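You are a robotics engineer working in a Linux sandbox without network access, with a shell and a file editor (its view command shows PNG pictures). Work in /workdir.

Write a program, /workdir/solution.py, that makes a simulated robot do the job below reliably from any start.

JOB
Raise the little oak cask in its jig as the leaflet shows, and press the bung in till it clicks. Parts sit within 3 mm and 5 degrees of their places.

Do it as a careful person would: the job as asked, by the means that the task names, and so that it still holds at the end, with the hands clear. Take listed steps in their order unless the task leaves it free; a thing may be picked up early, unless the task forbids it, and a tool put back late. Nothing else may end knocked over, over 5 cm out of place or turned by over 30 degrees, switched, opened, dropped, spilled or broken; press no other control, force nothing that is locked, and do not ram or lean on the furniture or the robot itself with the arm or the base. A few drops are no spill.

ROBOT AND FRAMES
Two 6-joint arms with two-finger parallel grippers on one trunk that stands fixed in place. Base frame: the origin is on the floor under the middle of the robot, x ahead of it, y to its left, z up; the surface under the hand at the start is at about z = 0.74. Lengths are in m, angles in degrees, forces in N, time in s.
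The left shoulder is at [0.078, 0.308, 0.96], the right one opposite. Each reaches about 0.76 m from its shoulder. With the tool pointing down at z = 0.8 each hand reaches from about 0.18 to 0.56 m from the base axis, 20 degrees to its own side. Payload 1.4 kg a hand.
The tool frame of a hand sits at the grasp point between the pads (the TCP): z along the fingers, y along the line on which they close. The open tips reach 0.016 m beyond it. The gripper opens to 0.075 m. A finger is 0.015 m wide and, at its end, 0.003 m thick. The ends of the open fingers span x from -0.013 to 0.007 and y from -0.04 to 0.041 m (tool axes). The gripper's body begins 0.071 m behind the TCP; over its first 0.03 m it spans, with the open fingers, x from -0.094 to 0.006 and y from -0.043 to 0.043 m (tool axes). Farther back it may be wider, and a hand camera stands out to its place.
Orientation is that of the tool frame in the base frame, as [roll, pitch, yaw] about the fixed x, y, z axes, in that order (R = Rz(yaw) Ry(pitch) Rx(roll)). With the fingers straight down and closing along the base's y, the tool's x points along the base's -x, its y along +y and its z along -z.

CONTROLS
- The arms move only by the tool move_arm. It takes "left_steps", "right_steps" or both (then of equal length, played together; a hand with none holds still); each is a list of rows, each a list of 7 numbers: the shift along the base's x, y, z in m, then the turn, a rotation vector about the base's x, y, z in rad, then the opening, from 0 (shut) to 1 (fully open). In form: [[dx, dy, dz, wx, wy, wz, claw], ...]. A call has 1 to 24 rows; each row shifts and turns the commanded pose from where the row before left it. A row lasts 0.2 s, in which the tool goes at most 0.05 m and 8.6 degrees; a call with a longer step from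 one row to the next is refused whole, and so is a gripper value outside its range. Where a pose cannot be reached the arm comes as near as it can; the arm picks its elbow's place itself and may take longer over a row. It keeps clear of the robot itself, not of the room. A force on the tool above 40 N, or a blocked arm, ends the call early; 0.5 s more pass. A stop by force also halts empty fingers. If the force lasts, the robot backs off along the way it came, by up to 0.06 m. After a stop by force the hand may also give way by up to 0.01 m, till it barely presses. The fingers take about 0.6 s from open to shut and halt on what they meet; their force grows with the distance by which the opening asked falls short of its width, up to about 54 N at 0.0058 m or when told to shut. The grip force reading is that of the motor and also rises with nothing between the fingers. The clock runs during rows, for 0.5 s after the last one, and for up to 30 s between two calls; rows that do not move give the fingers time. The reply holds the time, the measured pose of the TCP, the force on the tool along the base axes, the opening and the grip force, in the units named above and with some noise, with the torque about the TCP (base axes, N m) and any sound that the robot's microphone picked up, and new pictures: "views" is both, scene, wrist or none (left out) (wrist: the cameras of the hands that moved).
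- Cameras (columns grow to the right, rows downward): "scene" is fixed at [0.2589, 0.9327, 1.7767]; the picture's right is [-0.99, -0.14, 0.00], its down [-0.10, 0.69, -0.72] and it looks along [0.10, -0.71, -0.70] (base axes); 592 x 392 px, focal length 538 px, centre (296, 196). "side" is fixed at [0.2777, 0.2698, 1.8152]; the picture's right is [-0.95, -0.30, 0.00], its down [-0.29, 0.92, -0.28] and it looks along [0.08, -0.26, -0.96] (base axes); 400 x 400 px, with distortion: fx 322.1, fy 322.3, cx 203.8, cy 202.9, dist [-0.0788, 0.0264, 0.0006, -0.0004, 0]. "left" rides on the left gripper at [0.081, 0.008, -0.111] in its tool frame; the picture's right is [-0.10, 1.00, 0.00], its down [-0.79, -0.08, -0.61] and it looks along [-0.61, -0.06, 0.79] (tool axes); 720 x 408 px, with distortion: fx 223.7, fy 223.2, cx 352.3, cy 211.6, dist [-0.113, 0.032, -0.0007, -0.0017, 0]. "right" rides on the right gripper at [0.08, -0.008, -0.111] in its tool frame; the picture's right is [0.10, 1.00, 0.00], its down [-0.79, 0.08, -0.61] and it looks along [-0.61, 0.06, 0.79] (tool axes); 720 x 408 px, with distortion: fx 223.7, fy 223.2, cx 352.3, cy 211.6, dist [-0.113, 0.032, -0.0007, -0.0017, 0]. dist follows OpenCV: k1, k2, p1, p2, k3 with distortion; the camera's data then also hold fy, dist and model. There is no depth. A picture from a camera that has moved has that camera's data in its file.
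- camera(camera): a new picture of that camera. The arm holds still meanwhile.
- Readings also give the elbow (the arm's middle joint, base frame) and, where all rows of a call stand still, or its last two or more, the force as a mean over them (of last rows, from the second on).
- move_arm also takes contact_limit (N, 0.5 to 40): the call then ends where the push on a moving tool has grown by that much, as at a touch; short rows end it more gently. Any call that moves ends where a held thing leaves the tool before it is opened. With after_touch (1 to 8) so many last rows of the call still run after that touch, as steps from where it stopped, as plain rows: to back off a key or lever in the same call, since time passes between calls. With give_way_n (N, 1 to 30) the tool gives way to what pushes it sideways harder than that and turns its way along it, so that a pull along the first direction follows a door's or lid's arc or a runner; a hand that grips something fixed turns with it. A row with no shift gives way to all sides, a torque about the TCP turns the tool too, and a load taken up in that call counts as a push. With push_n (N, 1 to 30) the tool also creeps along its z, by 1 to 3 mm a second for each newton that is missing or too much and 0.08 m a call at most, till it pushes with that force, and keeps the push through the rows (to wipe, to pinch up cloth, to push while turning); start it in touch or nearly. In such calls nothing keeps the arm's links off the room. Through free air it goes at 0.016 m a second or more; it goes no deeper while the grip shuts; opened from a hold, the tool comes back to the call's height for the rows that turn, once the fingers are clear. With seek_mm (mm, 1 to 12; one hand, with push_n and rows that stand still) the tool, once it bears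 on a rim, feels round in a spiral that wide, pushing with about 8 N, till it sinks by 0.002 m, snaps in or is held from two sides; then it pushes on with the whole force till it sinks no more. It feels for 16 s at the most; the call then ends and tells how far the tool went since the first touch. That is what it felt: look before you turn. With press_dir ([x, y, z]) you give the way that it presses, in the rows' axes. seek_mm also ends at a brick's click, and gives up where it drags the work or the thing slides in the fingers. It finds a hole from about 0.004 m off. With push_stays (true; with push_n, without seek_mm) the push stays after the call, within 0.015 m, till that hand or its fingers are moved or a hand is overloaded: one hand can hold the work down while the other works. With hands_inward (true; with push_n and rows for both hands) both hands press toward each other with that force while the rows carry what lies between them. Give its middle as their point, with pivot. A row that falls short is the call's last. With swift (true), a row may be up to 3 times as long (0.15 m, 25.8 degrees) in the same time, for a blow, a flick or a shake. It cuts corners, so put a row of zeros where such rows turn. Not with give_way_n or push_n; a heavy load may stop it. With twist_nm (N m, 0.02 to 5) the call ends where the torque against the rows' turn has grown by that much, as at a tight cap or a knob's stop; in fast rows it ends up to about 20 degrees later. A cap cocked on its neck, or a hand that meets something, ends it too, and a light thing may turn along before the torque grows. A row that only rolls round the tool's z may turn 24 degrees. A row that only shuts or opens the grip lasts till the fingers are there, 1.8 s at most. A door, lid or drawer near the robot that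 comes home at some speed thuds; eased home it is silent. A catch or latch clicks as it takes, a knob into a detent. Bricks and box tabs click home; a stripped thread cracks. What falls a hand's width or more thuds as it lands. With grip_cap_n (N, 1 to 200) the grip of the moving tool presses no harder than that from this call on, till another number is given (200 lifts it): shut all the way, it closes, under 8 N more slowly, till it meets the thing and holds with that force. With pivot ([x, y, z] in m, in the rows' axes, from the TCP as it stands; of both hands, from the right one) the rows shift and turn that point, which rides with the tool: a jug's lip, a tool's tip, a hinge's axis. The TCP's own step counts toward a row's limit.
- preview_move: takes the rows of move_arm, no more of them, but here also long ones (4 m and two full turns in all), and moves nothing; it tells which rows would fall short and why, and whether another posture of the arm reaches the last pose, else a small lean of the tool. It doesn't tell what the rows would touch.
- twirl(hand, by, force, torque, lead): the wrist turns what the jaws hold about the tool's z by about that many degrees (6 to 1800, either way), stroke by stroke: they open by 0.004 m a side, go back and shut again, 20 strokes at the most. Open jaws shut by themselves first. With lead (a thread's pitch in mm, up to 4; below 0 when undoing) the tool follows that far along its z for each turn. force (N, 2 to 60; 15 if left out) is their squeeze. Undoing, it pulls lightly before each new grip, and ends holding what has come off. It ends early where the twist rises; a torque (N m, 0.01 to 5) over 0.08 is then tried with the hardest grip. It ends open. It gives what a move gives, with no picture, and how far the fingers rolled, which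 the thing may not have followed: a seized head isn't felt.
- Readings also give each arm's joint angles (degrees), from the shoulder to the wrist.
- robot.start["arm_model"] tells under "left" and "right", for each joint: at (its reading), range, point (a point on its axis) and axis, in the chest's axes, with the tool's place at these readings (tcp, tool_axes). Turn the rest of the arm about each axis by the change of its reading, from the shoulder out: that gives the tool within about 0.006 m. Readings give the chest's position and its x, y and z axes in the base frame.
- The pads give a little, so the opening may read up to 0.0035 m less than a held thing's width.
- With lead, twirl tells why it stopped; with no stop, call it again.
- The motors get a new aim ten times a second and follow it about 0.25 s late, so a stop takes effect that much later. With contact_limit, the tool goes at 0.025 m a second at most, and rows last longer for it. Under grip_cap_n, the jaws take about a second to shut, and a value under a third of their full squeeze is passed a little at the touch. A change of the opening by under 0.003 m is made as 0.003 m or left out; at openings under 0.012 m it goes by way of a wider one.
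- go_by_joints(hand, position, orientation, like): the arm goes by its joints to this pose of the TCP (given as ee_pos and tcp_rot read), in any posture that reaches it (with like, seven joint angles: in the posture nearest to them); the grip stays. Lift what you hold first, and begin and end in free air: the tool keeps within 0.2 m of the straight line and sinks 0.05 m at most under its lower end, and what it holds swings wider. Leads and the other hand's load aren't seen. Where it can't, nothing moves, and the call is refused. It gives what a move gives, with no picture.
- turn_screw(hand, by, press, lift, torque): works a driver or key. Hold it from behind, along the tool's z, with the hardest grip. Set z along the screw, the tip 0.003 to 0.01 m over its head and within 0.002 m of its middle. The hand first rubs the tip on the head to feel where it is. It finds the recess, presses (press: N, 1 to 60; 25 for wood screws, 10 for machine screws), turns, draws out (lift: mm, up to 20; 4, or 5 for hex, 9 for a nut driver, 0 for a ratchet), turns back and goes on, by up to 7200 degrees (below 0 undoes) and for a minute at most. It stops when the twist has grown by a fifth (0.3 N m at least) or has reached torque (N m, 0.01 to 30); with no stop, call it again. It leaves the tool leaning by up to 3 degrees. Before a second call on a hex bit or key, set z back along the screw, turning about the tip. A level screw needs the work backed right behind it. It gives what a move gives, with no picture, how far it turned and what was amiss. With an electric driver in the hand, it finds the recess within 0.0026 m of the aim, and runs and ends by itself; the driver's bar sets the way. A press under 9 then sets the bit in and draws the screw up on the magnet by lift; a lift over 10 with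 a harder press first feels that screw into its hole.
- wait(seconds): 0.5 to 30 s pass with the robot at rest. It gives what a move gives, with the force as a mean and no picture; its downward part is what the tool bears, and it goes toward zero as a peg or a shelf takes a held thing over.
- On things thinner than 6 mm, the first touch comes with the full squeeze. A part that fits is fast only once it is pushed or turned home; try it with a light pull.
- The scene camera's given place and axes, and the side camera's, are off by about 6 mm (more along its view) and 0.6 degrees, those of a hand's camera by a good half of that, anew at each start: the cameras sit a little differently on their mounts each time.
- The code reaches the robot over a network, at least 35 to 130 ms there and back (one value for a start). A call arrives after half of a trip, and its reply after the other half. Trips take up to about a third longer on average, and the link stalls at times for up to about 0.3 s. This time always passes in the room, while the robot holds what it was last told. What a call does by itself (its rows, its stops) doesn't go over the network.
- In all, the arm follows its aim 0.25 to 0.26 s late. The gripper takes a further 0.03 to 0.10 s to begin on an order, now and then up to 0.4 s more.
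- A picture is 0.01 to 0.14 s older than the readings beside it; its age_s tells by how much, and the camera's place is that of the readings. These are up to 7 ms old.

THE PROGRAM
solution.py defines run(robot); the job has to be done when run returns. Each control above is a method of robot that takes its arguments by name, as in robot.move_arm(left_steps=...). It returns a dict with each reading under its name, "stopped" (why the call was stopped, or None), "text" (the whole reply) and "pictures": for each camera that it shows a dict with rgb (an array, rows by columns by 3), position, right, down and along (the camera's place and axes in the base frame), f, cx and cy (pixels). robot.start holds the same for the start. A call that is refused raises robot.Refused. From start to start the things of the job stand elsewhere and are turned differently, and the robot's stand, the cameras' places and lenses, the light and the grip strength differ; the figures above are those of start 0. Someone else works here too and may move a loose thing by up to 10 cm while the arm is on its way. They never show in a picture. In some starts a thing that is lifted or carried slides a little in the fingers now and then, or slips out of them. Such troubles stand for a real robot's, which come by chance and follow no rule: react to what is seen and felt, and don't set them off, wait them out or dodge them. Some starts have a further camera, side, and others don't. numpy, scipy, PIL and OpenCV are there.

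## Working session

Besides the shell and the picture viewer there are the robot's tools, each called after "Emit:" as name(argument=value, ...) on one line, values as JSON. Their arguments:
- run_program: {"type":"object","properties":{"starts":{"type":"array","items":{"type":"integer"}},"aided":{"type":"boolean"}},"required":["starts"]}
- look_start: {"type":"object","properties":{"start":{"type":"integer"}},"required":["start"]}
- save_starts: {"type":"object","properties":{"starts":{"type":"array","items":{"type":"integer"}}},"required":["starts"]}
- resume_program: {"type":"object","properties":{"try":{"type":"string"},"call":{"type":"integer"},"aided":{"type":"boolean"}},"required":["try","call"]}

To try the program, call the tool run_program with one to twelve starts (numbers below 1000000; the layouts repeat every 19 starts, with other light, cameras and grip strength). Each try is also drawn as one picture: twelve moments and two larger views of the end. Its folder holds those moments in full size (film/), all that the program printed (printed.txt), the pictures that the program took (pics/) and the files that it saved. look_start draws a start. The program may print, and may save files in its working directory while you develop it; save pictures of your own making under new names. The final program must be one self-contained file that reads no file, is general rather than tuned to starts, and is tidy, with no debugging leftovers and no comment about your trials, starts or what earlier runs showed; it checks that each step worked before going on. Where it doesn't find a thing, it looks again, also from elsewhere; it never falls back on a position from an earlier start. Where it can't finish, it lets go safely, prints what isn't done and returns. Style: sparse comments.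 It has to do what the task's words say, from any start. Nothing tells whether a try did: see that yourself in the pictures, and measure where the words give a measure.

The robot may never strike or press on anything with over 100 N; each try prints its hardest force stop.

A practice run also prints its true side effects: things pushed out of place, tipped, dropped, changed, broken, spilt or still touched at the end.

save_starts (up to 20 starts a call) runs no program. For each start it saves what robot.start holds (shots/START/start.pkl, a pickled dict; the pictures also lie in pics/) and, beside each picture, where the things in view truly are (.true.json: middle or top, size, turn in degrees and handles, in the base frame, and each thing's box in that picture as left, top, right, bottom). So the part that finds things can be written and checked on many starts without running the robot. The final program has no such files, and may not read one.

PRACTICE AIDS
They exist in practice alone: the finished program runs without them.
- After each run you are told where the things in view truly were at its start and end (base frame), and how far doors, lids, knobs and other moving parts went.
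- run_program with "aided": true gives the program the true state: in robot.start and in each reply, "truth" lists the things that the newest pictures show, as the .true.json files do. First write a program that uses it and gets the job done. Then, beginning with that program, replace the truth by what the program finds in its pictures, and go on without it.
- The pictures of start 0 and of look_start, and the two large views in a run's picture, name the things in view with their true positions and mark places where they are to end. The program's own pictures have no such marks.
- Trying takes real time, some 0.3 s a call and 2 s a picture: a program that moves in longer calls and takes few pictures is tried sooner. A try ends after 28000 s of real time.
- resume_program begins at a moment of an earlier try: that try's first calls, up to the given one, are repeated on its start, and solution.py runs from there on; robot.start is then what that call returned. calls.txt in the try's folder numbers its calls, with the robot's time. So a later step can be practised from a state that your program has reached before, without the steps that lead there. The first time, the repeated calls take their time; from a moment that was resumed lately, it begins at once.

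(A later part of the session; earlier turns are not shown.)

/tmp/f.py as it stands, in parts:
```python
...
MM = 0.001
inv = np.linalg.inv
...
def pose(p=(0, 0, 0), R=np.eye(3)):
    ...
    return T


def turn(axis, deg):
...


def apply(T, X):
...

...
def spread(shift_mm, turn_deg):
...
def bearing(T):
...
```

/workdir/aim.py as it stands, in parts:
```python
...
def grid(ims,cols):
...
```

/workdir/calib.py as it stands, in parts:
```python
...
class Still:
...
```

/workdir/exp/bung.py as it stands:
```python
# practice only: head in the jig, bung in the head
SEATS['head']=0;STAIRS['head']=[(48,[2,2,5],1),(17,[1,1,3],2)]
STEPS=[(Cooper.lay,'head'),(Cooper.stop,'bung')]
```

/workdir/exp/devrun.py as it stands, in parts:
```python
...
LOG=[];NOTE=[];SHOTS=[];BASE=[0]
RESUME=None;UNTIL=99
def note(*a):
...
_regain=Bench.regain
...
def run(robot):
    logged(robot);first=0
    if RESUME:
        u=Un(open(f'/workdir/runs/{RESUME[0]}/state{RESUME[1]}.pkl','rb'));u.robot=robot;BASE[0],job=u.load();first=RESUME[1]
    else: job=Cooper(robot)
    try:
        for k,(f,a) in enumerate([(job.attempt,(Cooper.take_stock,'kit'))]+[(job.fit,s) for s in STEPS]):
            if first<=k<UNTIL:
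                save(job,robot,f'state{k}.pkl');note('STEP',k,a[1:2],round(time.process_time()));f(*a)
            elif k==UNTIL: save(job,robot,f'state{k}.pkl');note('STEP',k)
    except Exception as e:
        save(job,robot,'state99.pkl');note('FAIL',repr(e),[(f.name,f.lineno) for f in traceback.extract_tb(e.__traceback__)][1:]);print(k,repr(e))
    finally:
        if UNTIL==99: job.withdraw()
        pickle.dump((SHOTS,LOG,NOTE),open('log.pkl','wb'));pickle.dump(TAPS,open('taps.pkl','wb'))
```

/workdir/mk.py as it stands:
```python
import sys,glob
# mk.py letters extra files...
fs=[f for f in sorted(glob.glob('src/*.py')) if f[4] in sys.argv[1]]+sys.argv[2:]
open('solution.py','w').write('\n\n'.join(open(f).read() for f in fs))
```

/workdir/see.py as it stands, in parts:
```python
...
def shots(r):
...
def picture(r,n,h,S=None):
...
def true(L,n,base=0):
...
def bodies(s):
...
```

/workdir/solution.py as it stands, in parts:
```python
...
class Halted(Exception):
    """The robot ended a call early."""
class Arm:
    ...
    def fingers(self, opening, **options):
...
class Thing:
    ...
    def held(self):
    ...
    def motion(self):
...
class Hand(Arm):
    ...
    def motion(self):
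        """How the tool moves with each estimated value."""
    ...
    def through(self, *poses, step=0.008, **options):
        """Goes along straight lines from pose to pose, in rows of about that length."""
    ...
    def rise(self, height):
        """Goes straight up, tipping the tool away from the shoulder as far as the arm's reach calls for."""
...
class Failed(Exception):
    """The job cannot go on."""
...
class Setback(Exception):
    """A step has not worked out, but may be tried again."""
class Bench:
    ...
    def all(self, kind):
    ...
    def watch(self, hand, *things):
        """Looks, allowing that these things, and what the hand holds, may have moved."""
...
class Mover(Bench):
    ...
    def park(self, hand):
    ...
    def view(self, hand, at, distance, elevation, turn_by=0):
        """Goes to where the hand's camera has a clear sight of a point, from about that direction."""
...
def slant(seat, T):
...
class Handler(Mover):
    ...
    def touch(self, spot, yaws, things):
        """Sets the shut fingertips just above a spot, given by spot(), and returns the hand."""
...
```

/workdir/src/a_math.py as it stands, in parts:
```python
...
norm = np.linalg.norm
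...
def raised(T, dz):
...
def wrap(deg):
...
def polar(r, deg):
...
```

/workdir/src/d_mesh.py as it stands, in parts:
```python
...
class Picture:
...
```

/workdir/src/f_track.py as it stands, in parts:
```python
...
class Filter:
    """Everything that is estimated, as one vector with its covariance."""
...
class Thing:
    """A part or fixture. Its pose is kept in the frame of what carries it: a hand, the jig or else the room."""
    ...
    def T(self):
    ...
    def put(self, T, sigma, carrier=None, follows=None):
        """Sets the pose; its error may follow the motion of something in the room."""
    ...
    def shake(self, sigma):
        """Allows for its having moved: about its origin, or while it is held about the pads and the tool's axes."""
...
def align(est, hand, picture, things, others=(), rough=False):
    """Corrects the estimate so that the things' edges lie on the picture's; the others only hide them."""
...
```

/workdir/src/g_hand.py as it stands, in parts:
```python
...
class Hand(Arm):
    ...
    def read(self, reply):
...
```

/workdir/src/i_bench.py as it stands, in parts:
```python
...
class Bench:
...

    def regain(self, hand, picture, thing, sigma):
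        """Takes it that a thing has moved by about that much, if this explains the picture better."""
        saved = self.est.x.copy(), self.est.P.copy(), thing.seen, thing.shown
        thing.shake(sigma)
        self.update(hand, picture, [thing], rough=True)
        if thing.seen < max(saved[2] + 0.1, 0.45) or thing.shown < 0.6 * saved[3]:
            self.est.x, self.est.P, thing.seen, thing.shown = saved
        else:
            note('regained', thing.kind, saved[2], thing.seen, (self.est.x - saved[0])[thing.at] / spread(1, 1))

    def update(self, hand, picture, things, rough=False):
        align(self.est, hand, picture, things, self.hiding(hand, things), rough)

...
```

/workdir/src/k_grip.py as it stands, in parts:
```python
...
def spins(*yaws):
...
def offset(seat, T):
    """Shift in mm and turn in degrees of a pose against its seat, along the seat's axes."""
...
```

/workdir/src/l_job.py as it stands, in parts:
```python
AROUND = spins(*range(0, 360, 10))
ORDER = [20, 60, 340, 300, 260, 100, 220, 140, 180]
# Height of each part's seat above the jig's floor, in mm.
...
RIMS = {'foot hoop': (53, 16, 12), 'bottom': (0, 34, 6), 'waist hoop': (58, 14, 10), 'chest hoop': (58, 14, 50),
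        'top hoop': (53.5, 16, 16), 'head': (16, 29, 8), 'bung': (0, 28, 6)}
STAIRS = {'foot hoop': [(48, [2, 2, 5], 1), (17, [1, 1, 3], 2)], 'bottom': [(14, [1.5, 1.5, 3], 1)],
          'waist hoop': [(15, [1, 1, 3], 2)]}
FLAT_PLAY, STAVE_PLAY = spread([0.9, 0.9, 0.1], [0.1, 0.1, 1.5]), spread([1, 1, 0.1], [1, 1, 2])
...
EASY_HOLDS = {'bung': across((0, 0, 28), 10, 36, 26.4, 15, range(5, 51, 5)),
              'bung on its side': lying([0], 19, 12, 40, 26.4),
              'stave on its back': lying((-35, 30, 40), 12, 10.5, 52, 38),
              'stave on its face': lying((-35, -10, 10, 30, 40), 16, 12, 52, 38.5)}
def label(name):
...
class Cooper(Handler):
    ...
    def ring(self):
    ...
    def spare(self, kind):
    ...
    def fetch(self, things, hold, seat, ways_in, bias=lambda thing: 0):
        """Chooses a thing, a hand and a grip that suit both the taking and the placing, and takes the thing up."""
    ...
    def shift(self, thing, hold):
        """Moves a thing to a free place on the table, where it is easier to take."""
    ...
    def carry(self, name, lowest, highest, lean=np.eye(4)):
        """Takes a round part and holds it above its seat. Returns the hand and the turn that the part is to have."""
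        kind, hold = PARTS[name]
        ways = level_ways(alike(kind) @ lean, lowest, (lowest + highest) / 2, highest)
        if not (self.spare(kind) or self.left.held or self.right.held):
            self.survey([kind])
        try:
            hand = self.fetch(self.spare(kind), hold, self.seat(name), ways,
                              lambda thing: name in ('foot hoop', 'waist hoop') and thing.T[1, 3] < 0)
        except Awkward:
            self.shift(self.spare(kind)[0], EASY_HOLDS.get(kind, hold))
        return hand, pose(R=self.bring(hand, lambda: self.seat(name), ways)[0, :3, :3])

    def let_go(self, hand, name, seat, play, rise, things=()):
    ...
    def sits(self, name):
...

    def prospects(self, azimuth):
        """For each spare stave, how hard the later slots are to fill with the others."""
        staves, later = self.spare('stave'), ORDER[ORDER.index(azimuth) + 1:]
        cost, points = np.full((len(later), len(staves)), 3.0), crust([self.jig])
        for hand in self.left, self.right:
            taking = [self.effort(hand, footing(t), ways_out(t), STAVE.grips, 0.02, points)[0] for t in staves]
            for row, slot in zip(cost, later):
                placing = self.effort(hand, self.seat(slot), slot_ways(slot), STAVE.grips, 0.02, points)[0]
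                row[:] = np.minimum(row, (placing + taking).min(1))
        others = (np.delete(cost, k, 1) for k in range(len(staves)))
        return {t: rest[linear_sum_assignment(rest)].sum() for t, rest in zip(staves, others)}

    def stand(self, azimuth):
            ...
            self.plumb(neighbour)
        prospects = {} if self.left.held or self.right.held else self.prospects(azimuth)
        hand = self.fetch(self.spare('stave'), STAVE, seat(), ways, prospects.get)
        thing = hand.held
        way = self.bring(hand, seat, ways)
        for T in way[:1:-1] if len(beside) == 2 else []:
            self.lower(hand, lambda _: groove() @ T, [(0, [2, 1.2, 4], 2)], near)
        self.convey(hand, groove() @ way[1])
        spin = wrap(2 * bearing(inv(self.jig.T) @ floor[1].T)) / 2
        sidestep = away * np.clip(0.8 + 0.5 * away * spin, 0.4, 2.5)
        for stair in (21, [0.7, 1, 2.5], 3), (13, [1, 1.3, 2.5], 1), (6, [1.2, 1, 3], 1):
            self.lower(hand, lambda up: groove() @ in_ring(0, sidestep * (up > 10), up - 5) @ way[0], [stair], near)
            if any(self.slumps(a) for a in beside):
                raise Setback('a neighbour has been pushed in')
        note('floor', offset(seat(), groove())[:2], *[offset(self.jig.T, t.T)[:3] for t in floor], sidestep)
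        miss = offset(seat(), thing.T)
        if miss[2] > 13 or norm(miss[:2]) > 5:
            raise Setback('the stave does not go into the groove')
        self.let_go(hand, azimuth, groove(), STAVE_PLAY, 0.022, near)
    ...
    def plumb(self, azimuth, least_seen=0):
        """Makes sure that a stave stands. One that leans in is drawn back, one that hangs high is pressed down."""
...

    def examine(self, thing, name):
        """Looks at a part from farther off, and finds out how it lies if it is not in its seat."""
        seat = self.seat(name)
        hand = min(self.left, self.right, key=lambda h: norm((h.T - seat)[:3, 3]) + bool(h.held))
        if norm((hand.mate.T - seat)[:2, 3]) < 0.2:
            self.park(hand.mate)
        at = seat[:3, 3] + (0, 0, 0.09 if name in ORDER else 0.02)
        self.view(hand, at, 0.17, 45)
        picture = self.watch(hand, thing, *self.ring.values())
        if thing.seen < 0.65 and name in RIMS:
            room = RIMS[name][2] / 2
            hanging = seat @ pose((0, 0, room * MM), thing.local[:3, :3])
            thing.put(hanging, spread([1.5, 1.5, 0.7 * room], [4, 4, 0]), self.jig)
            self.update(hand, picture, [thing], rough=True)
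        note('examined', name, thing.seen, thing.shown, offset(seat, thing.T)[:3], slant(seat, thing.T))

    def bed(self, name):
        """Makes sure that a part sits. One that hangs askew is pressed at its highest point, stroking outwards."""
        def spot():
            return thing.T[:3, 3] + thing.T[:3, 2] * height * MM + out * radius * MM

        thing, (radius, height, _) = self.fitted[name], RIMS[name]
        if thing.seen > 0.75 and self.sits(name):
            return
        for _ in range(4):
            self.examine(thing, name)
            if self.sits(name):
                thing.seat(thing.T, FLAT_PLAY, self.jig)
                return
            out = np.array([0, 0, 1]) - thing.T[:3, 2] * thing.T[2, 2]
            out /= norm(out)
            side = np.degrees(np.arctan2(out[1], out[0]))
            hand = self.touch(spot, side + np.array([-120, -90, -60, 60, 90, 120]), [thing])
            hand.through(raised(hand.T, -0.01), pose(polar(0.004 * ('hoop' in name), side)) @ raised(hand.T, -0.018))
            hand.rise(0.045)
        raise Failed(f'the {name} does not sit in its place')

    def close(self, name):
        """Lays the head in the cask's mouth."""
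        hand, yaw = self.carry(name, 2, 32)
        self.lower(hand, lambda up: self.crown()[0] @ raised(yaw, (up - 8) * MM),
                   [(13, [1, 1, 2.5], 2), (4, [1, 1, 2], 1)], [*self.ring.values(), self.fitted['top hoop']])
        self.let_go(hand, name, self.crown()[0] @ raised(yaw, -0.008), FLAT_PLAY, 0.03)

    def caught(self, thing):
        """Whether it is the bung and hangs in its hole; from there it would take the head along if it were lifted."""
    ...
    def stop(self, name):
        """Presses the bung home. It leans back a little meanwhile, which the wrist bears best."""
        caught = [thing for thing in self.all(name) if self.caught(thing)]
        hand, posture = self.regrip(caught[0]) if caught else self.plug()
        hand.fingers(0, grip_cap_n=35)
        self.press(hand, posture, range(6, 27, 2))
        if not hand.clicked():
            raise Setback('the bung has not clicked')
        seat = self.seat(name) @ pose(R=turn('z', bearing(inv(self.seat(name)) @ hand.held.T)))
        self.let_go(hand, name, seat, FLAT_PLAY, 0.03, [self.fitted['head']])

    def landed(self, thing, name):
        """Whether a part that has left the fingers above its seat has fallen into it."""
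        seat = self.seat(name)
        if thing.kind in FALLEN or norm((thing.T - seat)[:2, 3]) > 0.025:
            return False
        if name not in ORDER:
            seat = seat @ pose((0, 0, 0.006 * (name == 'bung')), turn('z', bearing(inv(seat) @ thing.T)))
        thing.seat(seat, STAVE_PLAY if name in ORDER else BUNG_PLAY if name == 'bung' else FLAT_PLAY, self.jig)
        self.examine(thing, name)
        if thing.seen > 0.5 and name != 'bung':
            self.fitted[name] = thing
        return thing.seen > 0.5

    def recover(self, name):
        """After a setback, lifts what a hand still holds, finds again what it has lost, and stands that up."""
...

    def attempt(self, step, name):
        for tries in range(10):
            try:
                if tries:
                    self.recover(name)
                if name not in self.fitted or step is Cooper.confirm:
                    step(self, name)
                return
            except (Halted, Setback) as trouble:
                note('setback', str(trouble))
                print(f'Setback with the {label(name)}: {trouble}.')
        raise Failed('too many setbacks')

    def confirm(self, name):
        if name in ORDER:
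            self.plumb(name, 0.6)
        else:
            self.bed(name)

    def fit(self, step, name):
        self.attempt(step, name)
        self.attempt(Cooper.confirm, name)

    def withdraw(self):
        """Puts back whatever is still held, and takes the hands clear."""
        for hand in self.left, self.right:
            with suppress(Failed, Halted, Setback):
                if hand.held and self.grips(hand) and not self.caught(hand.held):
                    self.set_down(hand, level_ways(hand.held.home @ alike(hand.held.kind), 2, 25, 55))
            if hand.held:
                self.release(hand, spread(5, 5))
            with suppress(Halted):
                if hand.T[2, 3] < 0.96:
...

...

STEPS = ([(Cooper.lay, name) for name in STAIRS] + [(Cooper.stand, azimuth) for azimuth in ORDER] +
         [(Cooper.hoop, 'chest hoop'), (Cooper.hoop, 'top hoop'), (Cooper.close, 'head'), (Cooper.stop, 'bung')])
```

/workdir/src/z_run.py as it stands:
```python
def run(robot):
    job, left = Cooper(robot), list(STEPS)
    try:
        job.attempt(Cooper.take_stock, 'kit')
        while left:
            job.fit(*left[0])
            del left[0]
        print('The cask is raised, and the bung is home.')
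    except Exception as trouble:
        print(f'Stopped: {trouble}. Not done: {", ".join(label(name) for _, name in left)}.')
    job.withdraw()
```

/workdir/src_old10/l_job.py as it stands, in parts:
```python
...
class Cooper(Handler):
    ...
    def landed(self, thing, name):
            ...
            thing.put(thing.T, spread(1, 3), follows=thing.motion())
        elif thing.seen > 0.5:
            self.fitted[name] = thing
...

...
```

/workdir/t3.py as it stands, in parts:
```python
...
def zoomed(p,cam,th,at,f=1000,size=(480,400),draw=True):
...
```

```bash
cd /workdir; export OMP_NUM_THREADS=1; cat > t48.py <<'E'
from see import *
import time
np.set_printoptions(precision=1,suppress=True,linewidth=220)
class Cam:
    def __init__(s,est,T): s.est,s.C=est,T
    def camera(s): return s.C
    def camera_motion(s): return np.zeros((6,len(s.est.x)))
r,n='036_start101',668
S,L,N=shots(r);s=S[n];p=picture(r,n,s[1],S);pc=Picture(p);th=bodies(s)
jig=next(t for t in th if t.kind=='jig');top=max((t for t in th if t.kind=='small hoop'),key=lambda t:t.T[2,3]);others=[t for t in th if t is not top]
seat=jig.T@pose((0,0,.124));print([x for x in true(L,n) if 'small' in x['name']],seat[:3,3])
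ims=[]
for tilt,shift,up in(16,6,4),(22,8,0):
  for spin in spins(*range(0,360,45)):
    est=Filter();cam=Cam(est,s[2]);t0=time.time()
    t=Thing(est,'small hoop',seat@spin@pose((shift*MM,0,up*MM),turn('y',tilt))@inv(spin),spread([2.5,2.5,4],[6,6,0]))
    align(est,cam,pc,[t],others,rough=True);a=t.seen
    t.shake(spread(2,3));align(est,cam,pc,[t],others,rough=True)
    print(tilt,'%4d'%bearing(spin),'%.2f %.2f'%(a,t.seen),t.shown,offset(seat,t.T),apply(t.T,(0,0,.008))*1000,'%.1fs'%(time.time()-t0))
    if t.seen>.6 and len(ims)<2: ims.append(zoomed(p,s[2],[Still(t.mesh,t.T)]+others,seat[:3,3],620))
grid(ims,2)
E
python3 t48.py
```

```text
[{'name': 'small hoop', 'centre': [0.541, -0.05, 0.764], 'size': [0.108, 0.108, 0.016], 'yaw': -155.0, 'tilt': 0, 'foot_top_z': [0.756, 0.772]}, {'name': 'small hoop', 'centre': [0.541, -0.042, 0.891], 'size': [0.108, 0.108, 0.016], 'yaw': -60.0, 'tilt': 17, 'foot_top_z': [0.862, 0.919]}] [ 0.5 -0.1  0.9]
16    0 0.69 0.87 255 [ -0.2   5.    3.  -17.2  -2.4  -1.4] [538.4 -46.2 890.6] 0.3s
16   45 0.85 0.87 260 [ -0.2   5.    3.  -17.3  -2.4  -1.4] [538.4 -46.2 890.6] 0.3s
16   89 0.84 0.86 255 [ -0.2   5.    3.  -17.3  -2.3  -0.8] [538.4 -46.2 890.6] 0.3s
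16  135 0.86 0.86 253 [ -0.2   5.    3.  -17.4  -1.9   1.6] [538.4 -46.2 890.6] 0.3s
16  180 0.50 0.40 200 [ -4.3  -0.8  -2.5   6.4 -28.9  -0.9] [530.7 -55.1 884.5] 0.3s
16 -135 0.42 0.46 321 [ -7.2  -2.3   1.9   9.4 -23.4   0.1] [528.5 -57.  889.2] 0.3s
16  -90 0.36 0.86 257 [ -0.3   4.9   3.1 -17.2  -2.1  -0.1] [538.3 -46.2 890.8] 0.3s
16  -45 0.23 0.29 193 [10.1 -6.7  0.6 -3.4  1.3  0.3] [549.1 -59.7 888.6] 0.3s
22    0 0.23 0.19 32 [ 7.2  1.8 -2.8 -1.2 30.1 -0.7] [550.1 -51.7 884.2] 0.1s
22   45 0.85 0.86 256 [ -0.2   5.    3.  -17.2  -2.5  -1.9] [538.4 -46.2 890.6] 0.3s
22   89 0.85 0.85 256 [ -0.2   5.    3.  -17.3  -2.3  -0.7] [538.4 -46.2 890.6] 0.3s
22  135 0.86 0.85 255 [ -0.3   4.9   3.1 -17.3  -1.7   2.8] [538.3 -46.2 890.7] 0.4s
22  180 0.49 0.42 199 [ -4.3  -0.7  -2.5   5.9 -28.9  -0.8] [530.7 -55.  884.5] 0.4s
22 -135 0.48 0.49 330 [ -7.6  -2.7   2.7   8.7 -23.    0.6] [528.1 -57.3 889.9] 0.3s
22  -90 0.45 0.36 103 [  1.8  -4.6 -12.6  24.9 -13.5   1.7] [538.9 -61.5 874.4] 0.3s
22  -45 0.29 0.30 27 [ 7.8 -1.  -8.6 10.8 22.9 -1. ] [549.8 -56.1 878.6] 0.2s
```

View /workdir/v/a.png

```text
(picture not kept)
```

```bash
cd /workdir; cp -r src src_old12; python3 - <<'E'
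s=open('src/i_bench.py').read()
a=s.index('    def regain(');b=s.index('    def update(')
s=s[:a]+'''    def regain(self, hand, picture, thing, sigma, guess=None):
        """Takes it that a thing is off its pose, or off a guess, by about sigma, if that suits the picture better."""
        x, P, before = self.est.x.copy(), self.est.P.copy(), copy(thing)
        if guess is None:
            thing.shake(sigma)
        else:
            thing.put(guess, sigma, thing.carrier)
        self.update(hand, picture, [thing], rough=True)
        if thing.seen < max(before.seen + 0.1, 0.45) or thing.shown < 0.6 * before.shown:
            self.est.x, self.est.P = x, P
            vars(thing).update(vars(before))
        else:
            note('regained', thing.kind, before.seen, thing.seen, (self.est.x - x)[thing.at] / spread(1, 1))

'''+s[b:]
open('src/i_bench.py','w').write(s)
E
head -20 src/a_math.py; grep -n "regain" -r src exp/devrun.py
```

```text
from contextlib import suppress
from itertools import product

import cv2
import numpy as np
from scipy.optimize import linear_sum_assignment
from scipy.sparse.csgraph import dijkstra
from scipy.spatial import ConvexHull
from scipy.spatial.distance import cdist
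from scipy.spatial.transform import Rotation as Rot

MM = 0.001
inv = np.linalg.inv
norm = np.linalg.norm


def pose(p=(0, 0, 0), R=np.eye(3)):
    T = np.zeros(np.broadcast_shapes(np.shape(p)[:-1], np.shape(R)[:-2]) + (4, 4))
    T[..., :3, :3], T[..., :3, 3], T[..., 3, 3] = R, p, 1
    return T
src/i_bench.py:68:                self.regain(hand, picture, thing, spread([3, 0.7, 3], [2, 4, 2]) if thing.held else spread(2, 3))
src/i_bench.py:71:    def regain(self, hand, picture, thing, sigma, guess=None):
src/i_bench.py:83:            note('regained', thing.kind, before.seen, thing.seen, (self.est.x - x)[thing.at] / spread(1, 1))
exp/devrun.py:22:_regain=Bench.regain
exp/devrun.py:23:def regain(self,hand,picture,thing,sigma):
exp/devrun.py:24:    _regain(self,hand,picture,thing,sigma)
exp/devrun.py:26:Bench.regain=regain
```

```bash
cd /workdir; python3 - <<'E'
def sub(f,a,b):
    s=open(f).read();assert s.count(a)==1,(f,a,s.count(a));open(f,'w').write(s.replace(a,b))
def between(f,a,b,new):
    s=open(f).read();i=s.index(a);j=s.index(b,i);open(f,'w').write(s[:i]+new+s[j:])
sub('src/a_math.py','from itertools import product','from copy import copy\nfrom itertools import product')
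L='src/l_job.py'
between(L,'    def examine(','    def close(','''    def examine(self, thing, name):
        """Looks at a part from farther off, and finds out how it lies if it is not in its seat."""
        seat = self.seat(name)
        hand = min(self.left, self.right, key=lambda h: norm((h.T - seat)[:3, 3]) + bool(h.held))
        if norm((hand.mate.T - seat)[:2, 3]) < 0.2:
            self.park(hand.mate)
        at = seat[:3, 3] + (0, 0, 0.09 if name in ORDER else 0.02)
        self.view(hand, at, 0.17, 45)
        picture = self.watch(hand, thing, *([self.fitted['head']] if name == 'bung' else self.ring.values()))
        for tipped in TIPPED if name in RIMS else []:
            if thing.seen < 0.65:
                room = RIMS[name][2] / 2
                hanging = self.seat(name) @ raised(tipped, room * MM) @ pose(R=turn('z', bearing(thing.local)))
                self.regain(hand, picture, thing, spread([2, 2, 0.7 * room], [5, 5, 0]), hanging)
        note('examined', name, thing.seen, thing.shown, offset(self.seat(name), thing.T)[:3], slant(seat, thing.T))

    def unseat(self, name):
        """Has a part taken up again and put in anew."""
        thing = self.fitted.pop(name)
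        thing.put(thing.T, spread(0.5, 1), follows=thing.motion())
        raise Setback('it does not sit as it should')

    def bed(self, name):
        """Makes sure that a part sits. One that hangs a little is pressed at its highest point, stroking outwards."""
        def spot():
            return thing.T[:3, 3] + thing.T[:3, 2] * height * MM + out * radius * MM

        thing, (radius, height, _) = self.fitted[name], RIMS[name]
        if thing.seen > 0.75 and self.sits(name):
            return
        for presses in range(4):
            self.examine(thing, name)
            if self.sits(name):
                thing.seat(thing.T, FLAT_PLAY, self.jig)
                return
            if thing.seen > 0.5 and (presses == 3 or name == 'bung' or slant(self.seat(name), thing.T) > 12):
                self.unseat(name)
            out = np.array([0, 0, 1]) - thing.T[:3, 2] * thing.T[2, 2]
            out /= norm(out)
            side = np.degrees(np.arctan2(out[1], out[0]))
            hand = self.touch(spot, side + np.array([-120, -90, -60, 60, 90, 120]), [thing])
            hand.through(raised(hand.T, -0.01), pose(polar(0.004 * ('hoop' in name), side)) @ raised(hand.T, -0.018))
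            hand.rise(0.045)
        raise Failed(f'the {name} does not sit in its place')

''')
sub(L,"ORDER = [20,","TIPPED = [np.eye(4)] + [spin @ pose((0.006, 0, 0), turn('y', 16)) @ inv(spin) for spin in AROUND[::6]]\nORDER = [20,")
sub(L,'''        try:
            hand = self.fetch(self.spare(kind), hold, self.seat(name), ways,
                              lambda thing: name in ('foot hoop', 'waist hoop') and thing.T[1, 3] < 0)
        except Awkward:
            self.shift(self.spare(kind)[0], EASY_HOLDS.get(kind, hold))
''','''        things = [t for t in self.spare(kind) if norm((t.T - self.jig.T)[:2, 3]) < 0.04] or self.spare(kind)
        try:
            hand = self.fetch(things, hold, self.seat(name), ways,
                              lambda thing: name in ('foot hoop', 'waist hoop') and thing.T[1, 3] < 0)
        except Awkward:
            self.shift(things[0], EASY_HOLDS.get(kind, hold))
''')
sub(L,'''        spin = wrap(2 * bearing(inv(self.jig.T) @ floor[1].T)) / 2
        sidestep = away * np.clip(0.8 + 0.5 * away * spin, 0.4, 2.5)
''','''        sidestep = away * np.clip(0.8 + 0.5 * away * self.skew(), 0.4, 2.5)
''')
sub(L,'''    def prospects(''','''    def skew(self):
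        """By how many degrees the bottom's rib is turned against the jig."""
        return wrap(2 * bearing(inv(self.jig.T) @ self.fitted['bottom'].T)) / 2

    def prospects(''')
sub(L,"for thing in self.all(name) if self.caught(thing)]","for thing in self.spare(name) if self.caught(thing)]")
sub(L,"if thing.seen > 0.5 and name != 'bung':","if thing.seen > 0.5:")
between(L,'    def attempt(','    def withdraw(','''    def attempt(self, step, name):
        """Does a step and makes sure of its outcome, trying again after setbacks."""
        for tries in range(14):
            try:
                if tries:
                    self.recover(name)
                if name not in self.fitted:
                    step(self, name)
                if name in ORDER:
                    self.plumb(name, 0.6)
                elif name in RIMS:
                    self.bed(name)
                if name == 'bottom' and abs(self.skew()) > 2 + tries / 2:
                    self.unseat(name)
                return
            except (Halted, Setback) as trouble:
                note('setback', str(trouble))
                print(f'Setback with the {label(name)}: {trouble}.')
        raise Failed('too many setbacks')

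''')
s=open(L).read();i=s.index('STEPS = (')
open(L,'w').write(s[:i]+'''STEPS = [(Cooper.take_stock, 'survey'), *[(Cooper.lay, name) for name in STAIRS],
         *[(Cooper.stand, azimuth) for azimuth in ORDER],
         (Cooper.hoop, 'chest hoop'), (Cooper.hoop, 'top hoop'), (Cooper.close, 'head'), (Cooper.stop, 'bung')]
''')
sub('src/z_run.py','''        job.attempt(Cooper.take_stock, 'kit')
        while left:
            job.fit(*left[0])
''','''        while left:
            job.attempt(*left[0])
''')
D='exp/devrun.py'
sub(D,"[(job.attempt,(Cooper.take_stock,'kit'))]+[(job.fit,s) for s in STEPS]","[(job.attempt,s) for s in STEPS]")
sub(D,"def regain(self,hand,picture,thing,sigma):\n    _regain(self,hand,picture,thing,sigma)","def regain(self,hand,picture,thing,sigma,guess=None):\n    _regain(self,hand,picture,thing,sigma,guess)")
sub('exp/bung.py',"STEPS=[(Cooper.lay","STEPS=[STEPS[0],(Cooper.lay")
E
cat > exp/askew.py <<'E'
# practice only: parts are let go beside their seats, once each, to try the recovery
_lower=Cooper.lower;ASKEW={};ARNG=[None]
def lower(self,hand,goal,stairs,things=()):
    if ARNG[0] is None: ARNG[0]=np.random.default_rng(int(abs(self.left.robot.start['left_ee_pos'][0])*1e4)+SEED)
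    n=len(self.fitted);rng=ARNG[0]
    if n in WHICH and n not in ASKEW and hand.held.kind!='stave':
        ASKEW[n]=1;lo,hi,up=WHICH[n];T=hand.held.T.copy();a=rng.uniform(0,360);d=rng.uniform(lo,hi)
        base=self.jig.T[:3,3]+(0,0,up*MM)+polar(d*MM,a);G=pose(base,turn('z',bearing(T)+(rng.choice([-6,6]) if n==1 else 0)))
        _lower(self,hand,lambda u:raised(G,u*MM),[(10,[2,2,3],1),(0,[1,1,1.5],1)],things);note('inject',hand.held.kind,d,a)
        hand.fingers(hand.hold.opening);hand.lost=True;raise Halted('injected drop')
    _lower(self,hand,goal,stairs,things)
Cooper.lower=lower;SEED=0
WHICH={0:(7,14,52),1:(0,1,2),2:(4,9,50),12:(9,15,145),13:(4,9,145),14:(3,7,145)}
E
python3 mk.py abcdefghijklmnopq exp/devrun.py exp/askew.py; sed -i 's/UNTIL=99/UNTIL=4/' solution.py; python3 -c "import ast;ast.parse(open('solution.py').read())"
```

```text
(no output)
```

Emit:
run_program(starts=[37,103,104,105,34,35], aided=true)

```text
start 37: the program ran to its end; ended at 342 s after 203 calls; force stops 0; side effects: none; picture: runs/037_start37/film.png
truly, at the start (base frame, m): small hoop middle [0.399, 0.152, 0.748], turned -85.0 degrees; large hoop middle [0.407, -0.263, 0.747], turned -91.0 degrees; large hoop middle [0.399, 0.323, 0.747], turned -72.0 degrees; small hoop middle [0.406, -0.418, 0.748], turned -65.0 degrees; cask bottom middle [0.431, 0.005, 0.757], turned -78.0 degrees; oak stave middle [0.508, 0.092, 0.818], turned -90.0 degrees; oak stave middle [0.508, 0.148, 0.818], turned -90.0 degrees; oak stave middle [0.508, 0.204, 0.818], turned -90.0 degrees; oak stave middle [0.508, 0.26, 0.818], turned -90.0 degrees; oak stave middle [0.508, 0.316, 0.818], turned -90.0 degrees; oak stave middle [0.508, -0.192, 0.818], turned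 -90.0 degrees; oak stave middle [0.508, -0.248, 0.818], turned -90.0 degrees; oak stave middle [0.508, -0.304, 0.818], turned -90.0 degrees; oak stave middle [0.508, -0.36, 0.818], turned -90.0 degrees; cask head middle [0.378, -0.119, 0.754], turned -85.0 degrees; bung middle [0.551, -0.473, 0.754], turned -130.0 degrees
truly, at the end (base frame, m): small hoop middle [0.541, -0.049, 0.764], turned -80.0 degrees; large hoop middle [0.407, -0.263, 0.747], turned -91.0 degrees; large hoop middle [0.542, -0.05, 0.799], turned -161.0 degrees; small hoop middle [0.406, -0.418, 0.748], turned -65.0 degrees; cask bottom middle [0.54, -0.05, 0.769], turned -91.0 degrees; oak stave middle [0.508, 0.092, 0.818], turned -90.0 degrees; oak stave middle [0.508, 0.148, 0.818], turned -90.0 degrees; oak stave middle [0.508, 0.204, 0.818], turned -90.0 degrees; oak stave middle [0.508, 0.26, 0.818], turned -90.0 degrees; oak stave middle [0.508, 0.316, 0.818], turned -90.0 degrees; oak stave middle [0.508, -0.192, 0.818], turned -90.0 degrees; oak stave middle [0.508, -0.248, 0.818], turned -90.0 degrees; oak stave middle [0.508, -0.304, 0.818], turned -90.0 degrees; oak stave middle [0.508, -0.36, 0.818], turned -90.0 degrees; cask head middle [0.378, -0.119, 0.754], turned -85.0 degrees; bung middle [0.551, -0.473, 0.754], turned -130.0 degrees
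Setback with the foot hoop: injected drop.
Setback with the bottom: injected drop.
Setback with the bottom: it does not sit as it should.
Setback with the waist hoop: injected drop.
Setback with the waist hoop: it does not sit as it should.

start 103: the program ran to its end; ended at 361 s after 196 calls; force stops 0; side effects: none; picture: runs/037_start103/film.png
truly, at the start (base frame, m): small hoop middle [0.398, 0.167, 0.748], turned -97.0 degrees; large hoop middle [0.394, -0.239, 0.747], turned -94.0 degrees; large hoop middle [0.395, 0.339, 0.747], turned -96.0 degrees; small hoop middle [0.404, -0.379, 0.748], turned -89.0 degrees; cask bottom middle [0.436, 0.021, 0.757], turned -85.0 degrees; oak stave middle [0.508, 0.092, 0.818], turned -90.0 degrees; oak stave middle [0.508, 0.148, 0.818], turned -90.0 degrees; oak stave middle [0.508, 0.204, 0.818], turned -90.0 degrees; oak stave middle [0.508, 0.26, 0.818], turned -90.0 degrees; oak stave middle [0.508, 0.316, 0.818], turned -90.0 degrees; oak stave middle [0.508, -0.192, 0.818], turned -90.0 degrees; oak stave middle [0.508, -0.248, 0.818], turned -90.0 degrees; oak stave middle [0.508, -0.304, 0.818], turned -90.0 degrees; oak stave middle [0.508, -0.36, 0.818], turned -90.0 degrees; cask head middle [0.396, -0.101, 0.754], turned -82.0 degrees; bung middle [0.521, -0.479, 0.754], turned -76.0 degrees
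truly, at the end (base frame, m): small hoop middle [0.541, -0.05, 0.764], turned -153.0 degrees; large hoop middle [0.394, -0.239, 0.747], turned -94.0 degrees; large hoop middle [0.542, -0.05, 0.799], turned -168.0 degrees; small hoop middle [0.404, -0.379, 0.748], turned -89.0 degrees; cask bottom middle [0.541, -0.05, 0.769], turned -91.0 degrees; oak stave middle [0.508, 0.092, 0.818], turned -90.0 degrees; oak stave middle [0.508, 0.148, 0.818], turned -90.0 degrees; oak stave middle [0.508, 0.204, 0.818], turned -90.0 degrees; oak stave middle [0.508, 0.26, 0.818], turned -90.0 degrees; oak stave middle [0.508, 0.316, 0.818], turned -90.0 degrees; oak stave middle [0.508, -0.192, 0.818], turned -90.0 degrees; oak stave middle [0.508, -0.248, 0.818], turned -90.0 degrees; oak stave middle [0.508, -0.304, 0.818], turned -90.0 degrees; oak stave middle [0.508, -0.36, 0.818], turned -90.0 degrees; cask head middle [0.396, -0.101, 0.754], turned -82.0 degrees; bung middle [0.521, -0.479, 0.754], turned -76.0 degrees
Setback with the foot hoop: injected drop.
Setback with the bottom: injected drop.
Setback with the bottom: it does not sit as it should.
Setback with the waist hoop: injected drop.
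Setback with the waist hoop: it does not sit as it should.

start 104: the program ran to its end; ended at 470 s after 254 calls; force stops 0; side effects: none; picture: runs/037_start104/film.png
truly, at the start (base frame, m): small hoop middle [0.423, 0.141, 0.748], turned -84.0 degrees; large hoop middle [0.41, -0.257, 0.747], turned -89.0 degrees; large hoop middle [0.403, 0.316, 0.747], turned -108.0 degrees; small hoop middle [0.378, -0.44, 0.748], turned -85.0 degrees; cask bottom middle [0.373, 0.02, 0.757], turned -89.0 degrees; oak stave middle [0.508, 0.092, 0.818], turned -90.0 degrees; oak stave middle [0.508, 0.148, 0.818], turned -90.0 degrees; oak stave middle [0.508, 0.204, 0.818], turned -90.0 degrees; oak stave middle [0.508, 0.26, 0.818], turned -90.0 degrees; oak stave middle [0.508, 0.316, 0.818], turned -90.0 degrees; oak stave middle [0.508, -0.192, 0.818], turned -90.0 degrees; oak stave middle [0.508, -0.248, 0.818], turned -90.0 degrees; oak stave middle [0.508, -0.304, 0.818], turned -90.0 degrees; oak stave middle [0.508, -0.36, 0.818], turned -90.0 degrees; cask head middle [0.424, -0.121, 0.754], turned -90.0 degrees; bung middle [0.49, -0.464, 0.754], turned -100.0 degrees
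truly, at the end (base frame, m): small hoop middle [0.541, -0.05, 0.764], turned -77.0 degrees; large hoop middle [0.41, -0.257, 0.747], turned -89.0 degrees; large hoop middle [0.542, -0.05, 0.799], turned -154.0 degrees; small hoop middle [0.378, -0.44, 0.748], turned -85.0 degrees; cask bottom middle [0.542, -0.05, 0.769], turned -89.0 degrees; oak stave middle [0.508, 0.092, 0.818], turned -90.0 degrees; oak stave middle [0.508, 0.148, 0.818], turned -90.0 degrees; oak stave middle [0.508, 0.204, 0.818], turned -90.0 degrees; oak stave middle [0.508, 0.26, 0.818], turned -90.0 degrees; oak stave middle [0.508, 0.316, 0.818], turned -90.0 degrees; oak stave middle [0.508, -0.192, 0.818], turned -90.0 degrees; oak stave middle [0.508, -0.248, 0.818], turned -90.0 degrees; oak stave middle [0.508, -0.304, 0.818], turned -90.0 degrees; oak stave middle [0.508, -0.36, 0.818], turned -90.0 degrees; cask head middle [0.424, -0.121, 0.754], turned -90.0 degrees; bung middle [0.49, -0.464, 0.754], turned -100.0 degrees
Setback with the foot hoop: injected drop.
Setback with the bottom: injected drop.
Setback with the bottom: it does not sit as it should.
Setback with the waist hoop: it has been moved.
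Setback with the waist hoop: injected drop.
Setback with the waist hoop: it does not sit as it should.
Setback with the waist hoop: it is jammed, or barely in the fingers.

start 105: the program ran to its end; ended at 475 s after 254 calls; force stops 0; side effects: none; picture: runs/037_start105/film.png
truly, at the start (base frame, m): small hoop middle [0.386, 0.148, 0.748], turned -88.0 degrees; large hoop middle [0.378, -0.252, 0.747], turned -90.0 degrees; large hoop middle [0.406, 0.324, 0.747], turned -78.0 degrees; small hoop middle [0.402, -0.388, 0.748], turned -89.0 degrees; cask bottom middle [0.418, 0.031, 0.757], turned -90.0 degrees; oak stave middle [0.508, 0.092, 0.818], turned -90.0 degrees; oak stave middle [0.508, 0.148, 0.818], turned -90.0 degrees; oak stave middle [0.508, 0.204, 0.818], turned -90.0 degrees; oak stave middle [0.508, 0.26, 0.818], turned -90.0 degrees; oak stave middle [0.508, 0.316, 0.818], turned -90.0 degrees; oak stave middle [0.508, -0.192, 0.818], turned -90.0 degrees; oak stave middle [0.508, -0.248, 0.818], turned -90.0 degrees; oak stave middle [0.508, -0.304, 0.818], turned -90.0 degrees; oak stave middle [0.508, -0.36, 0.818], turned -90.0 degrees; cask head middle [0.377, -0.104, 0.754], turned -84.0 degrees; bung middle [0.521, -0.416, 0.754], turned -96.0 degrees
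truly, at the end (base frame, m): small hoop middle [0.541, -0.049, 0.764], turned -72.0 degrees; large hoop middle [0.378, -0.252, 0.747], turned -90.0 degrees; large hoop middle [0.542, -0.05, 0.799], turned -148.0 degrees; small hoop middle [0.402, -0.388, 0.748], turned -89.0 degrees; cask bottom middle [0.54, -0.05, 0.769], turned -91.0 degrees; oak stave middle [0.508, 0.092, 0.818], turned -90.0 degrees; oak stave middle [0.508, 0.148, 0.818], turned -90.0 degrees; oak stave middle [0.508, 0.204, 0.818], turned -90.0 degrees; oak stave middle [0.508, 0.26, 0.818], turned -90.0 degrees; oak stave middle [0.508, 0.316, 0.818], turned -90.0 degrees; oak stave middle [0.508, -0.192, 0.818], turned -90.0 degrees; oak stave middle [0.508, -0.248, 0.818], turned -90.0 degrees; oak stave middle [0.508, -0.304, 0.818], turned -90.0 degrees; oak stave middle [0.508, -0.36, 0.818], turned -90.0 degrees; cask head middle [0.377, -0.104, 0.754], turned -84.0 degrees; bung middle [0.521, -0.416, 0.754], turned -96.0 degrees
Setback with the foot hoop: injected drop.
Setback with the bottom: injected drop.
Setback with the bottom: it does not sit as it should.
Setback with the waist hoop: injected drop.
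Setback with the waist hoop: it does not sit as it should.

start 34: the program ran to its end; ended at 258 s after 140 calls; force stops 0; side effects: none; picture: runs/037_start34/film.png
truly, at the start (base frame, m): small hoop middle [0.368, 0.131, 0.748], turned -90.0 degrees; large hoop middle [0.398, -0.25, 0.747], turned -90.0 degrees; large hoop middle [0.401, 0.293, 0.747], turned -93.0 degrees; small hoop middle [0.406, -0.427, 0.748], turned -81.0 degrees; cask bottom middle [0.433, 0.012, 0.757], turned -94.0 degrees; oak stave middle [0.508, 0.092, 0.818], turned -90.0 degrees; oak stave middle [0.508, 0.148, 0.818], turned -90.0 degrees; oak stave middle [0.508, 0.204, 0.818], turned -90.0 degrees; oak stave middle [0.508, 0.26, 0.818], turned -90.0 degrees; oak stave middle [0.508, 0.316, 0.818], turned -90.0 degrees; oak stave middle [0.508, -0.192, 0.818], turned -90.0 degrees; oak stave middle [0.508, -0.248, 0.818], turned -90.0 degrees; oak stave middle [0.508, -0.304, 0.818], turned -90.0 degrees; oak stave middle [0.508, -0.36, 0.818], turned -90.0 degrees; cask head middle [0.409, -0.113, 0.754], turned -100.0 degrees; bung middle [0.534, -0.457, 0.754], turned -91.0 degrees
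truly, at the end (base frame, m): small hoop middle [0.542, -0.05, 0.764], turned -80.0 degrees; large hoop middle [0.398, -0.25, 0.747], turned -90.0 degrees; large hoop middle [0.541, -0.051, 0.799], turned -152.0 degrees; small hoop middle [0.406, -0.427, 0.748], turned -81.0 degrees; cask bottom middle [0.541, -0.05, 0.769], turned -90.0 degrees; oak stave middle [0.508, 0.092, 0.818], turned -90.0 degrees; oak stave middle [0.508, 0.148, 0.818], turned -90.0 degrees; oak stave middle [0.508, 0.204, 0.818], turned -90.0 degrees; oak stave middle [0.508, 0.26, 0.818], turned -90.0 degrees; oak stave middle [0.508, 0.316, 0.818], turned -90.0 degrees; oak stave middle [0.508, -0.192, 0.818], turned -90.0 degrees; oak stave middle [0.508, -0.248, 0.818], turned -90.0 degrees; oak stave middle [0.508, -0.304, 0.818], turned -90.0 degrees; oak stave middle [0.508, -0.36, 0.818], turned -90.0 degrees; cask head middle [0.409, -0.113, 0.754], turned -100.0 degrees; bung middle [0.534, -0.457, 0.754], turned -91.0 degrees
Setback with the foot hoop: injected drop.
Setback with the bottom: injected drop.
Setback with the bottom: it does not sit as it should.
Setback with the waist hoop: injected drop.

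start 35: the program ran to its end; ended at 455 s after 217 calls; force stops 0; side effects: none; picture: runs/037_start35/film.png
truly, at the start (base frame, m): small hoop middle [0.407, 0.151, 0.748], turned -81.0 degrees; large hoop middle [0.415, -0.249, 0.747], turned -87.0 degrees; large hoop middle [0.401, 0.306, 0.747], turned -82.0 degrees; small hoop middle [0.386, -0.4, 0.748], turned -110.0 degrees; cask bottom middle [0.419, 0.018, 0.757], turned -95.0 degrees; oak stave middle [0.508, 0.092, 0.818], turned -90.0 degrees; oak stave middle [0.508, 0.148, 0.818], turned -90.0 degrees; oak stave middle [0.508, 0.204, 0.818], turned -90.0 degrees; oak stave middle [0.508, 0.26, 0.818], turned -90.0 degrees; oak stave middle [0.508, 0.316, 0.818], turned -90.0 degrees; oak stave middle [0.508, -0.192, 0.818], turned -90.0 degrees; oak stave middle [0.508, -0.248, 0.818], turned -90.0 degrees; oak stave middle [0.508, -0.304, 0.818], turned -90.0 degrees; oak stave middle [0.508, -0.36, 0.818], turned -90.0 degrees; cask head middle [0.414, -0.105, 0.754], turned -78.0 degrees; bung middle [0.502, -0.473, 0.754], turned -112.0 degrees
truly, at the end (base frame, m): small hoop middle [0.541, -0.051, 0.764], turned -81.0 degrees; large hoop middle [0.415, -0.249, 0.747], turned -87.0 degrees; large hoop middle [0.535, -0.053, 0.792], turned -131.0 degrees; small hoop middle [0.386, -0.4, 0.748], turned -110.0 degrees; cask bottom middle [0.54, -0.051, 0.769], turned -88.0 degrees; oak stave middle [0.508, 0.092, 0.818], turned -90.0 degrees; oak stave middle [0.508, 0.148, 0.818], turned -90.0 degrees; oak stave middle [0.508, 0.204, 0.818], turned -90.0 degrees; oak stave middle [0.508, 0.26, 0.818], turned -90.0 degrees; oak stave middle [0.508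, 0.316, 0.818], turned -90.0 degrees; oak stave middle [0.508, -0.192, 0.818], turned -90.0 degrees; oak stave middle [0.508, -0.248, 0.818], turned -90.0 degrees; oak stave middle [0.508, -0.304, 0.818], turned -90.0 degrees; oak stave middle [0.508, -0.36, 0.818], turned -90.0 degrees; cask head middle [0.414, -0.105, 0.754], turned -78.0 degrees; bung middle [0.502, -0.473, 0.754], turned -112.0 degrees
Setback with the foot hoop: injected drop.
Setback with the bottom: injected drop.
Setback with the bottom: it does not sit as it should.
Setback with the waist hoop: it has been moved.
Setback with the waist hoop: injected drop.
3 Failed('could not find: large hoop')
```

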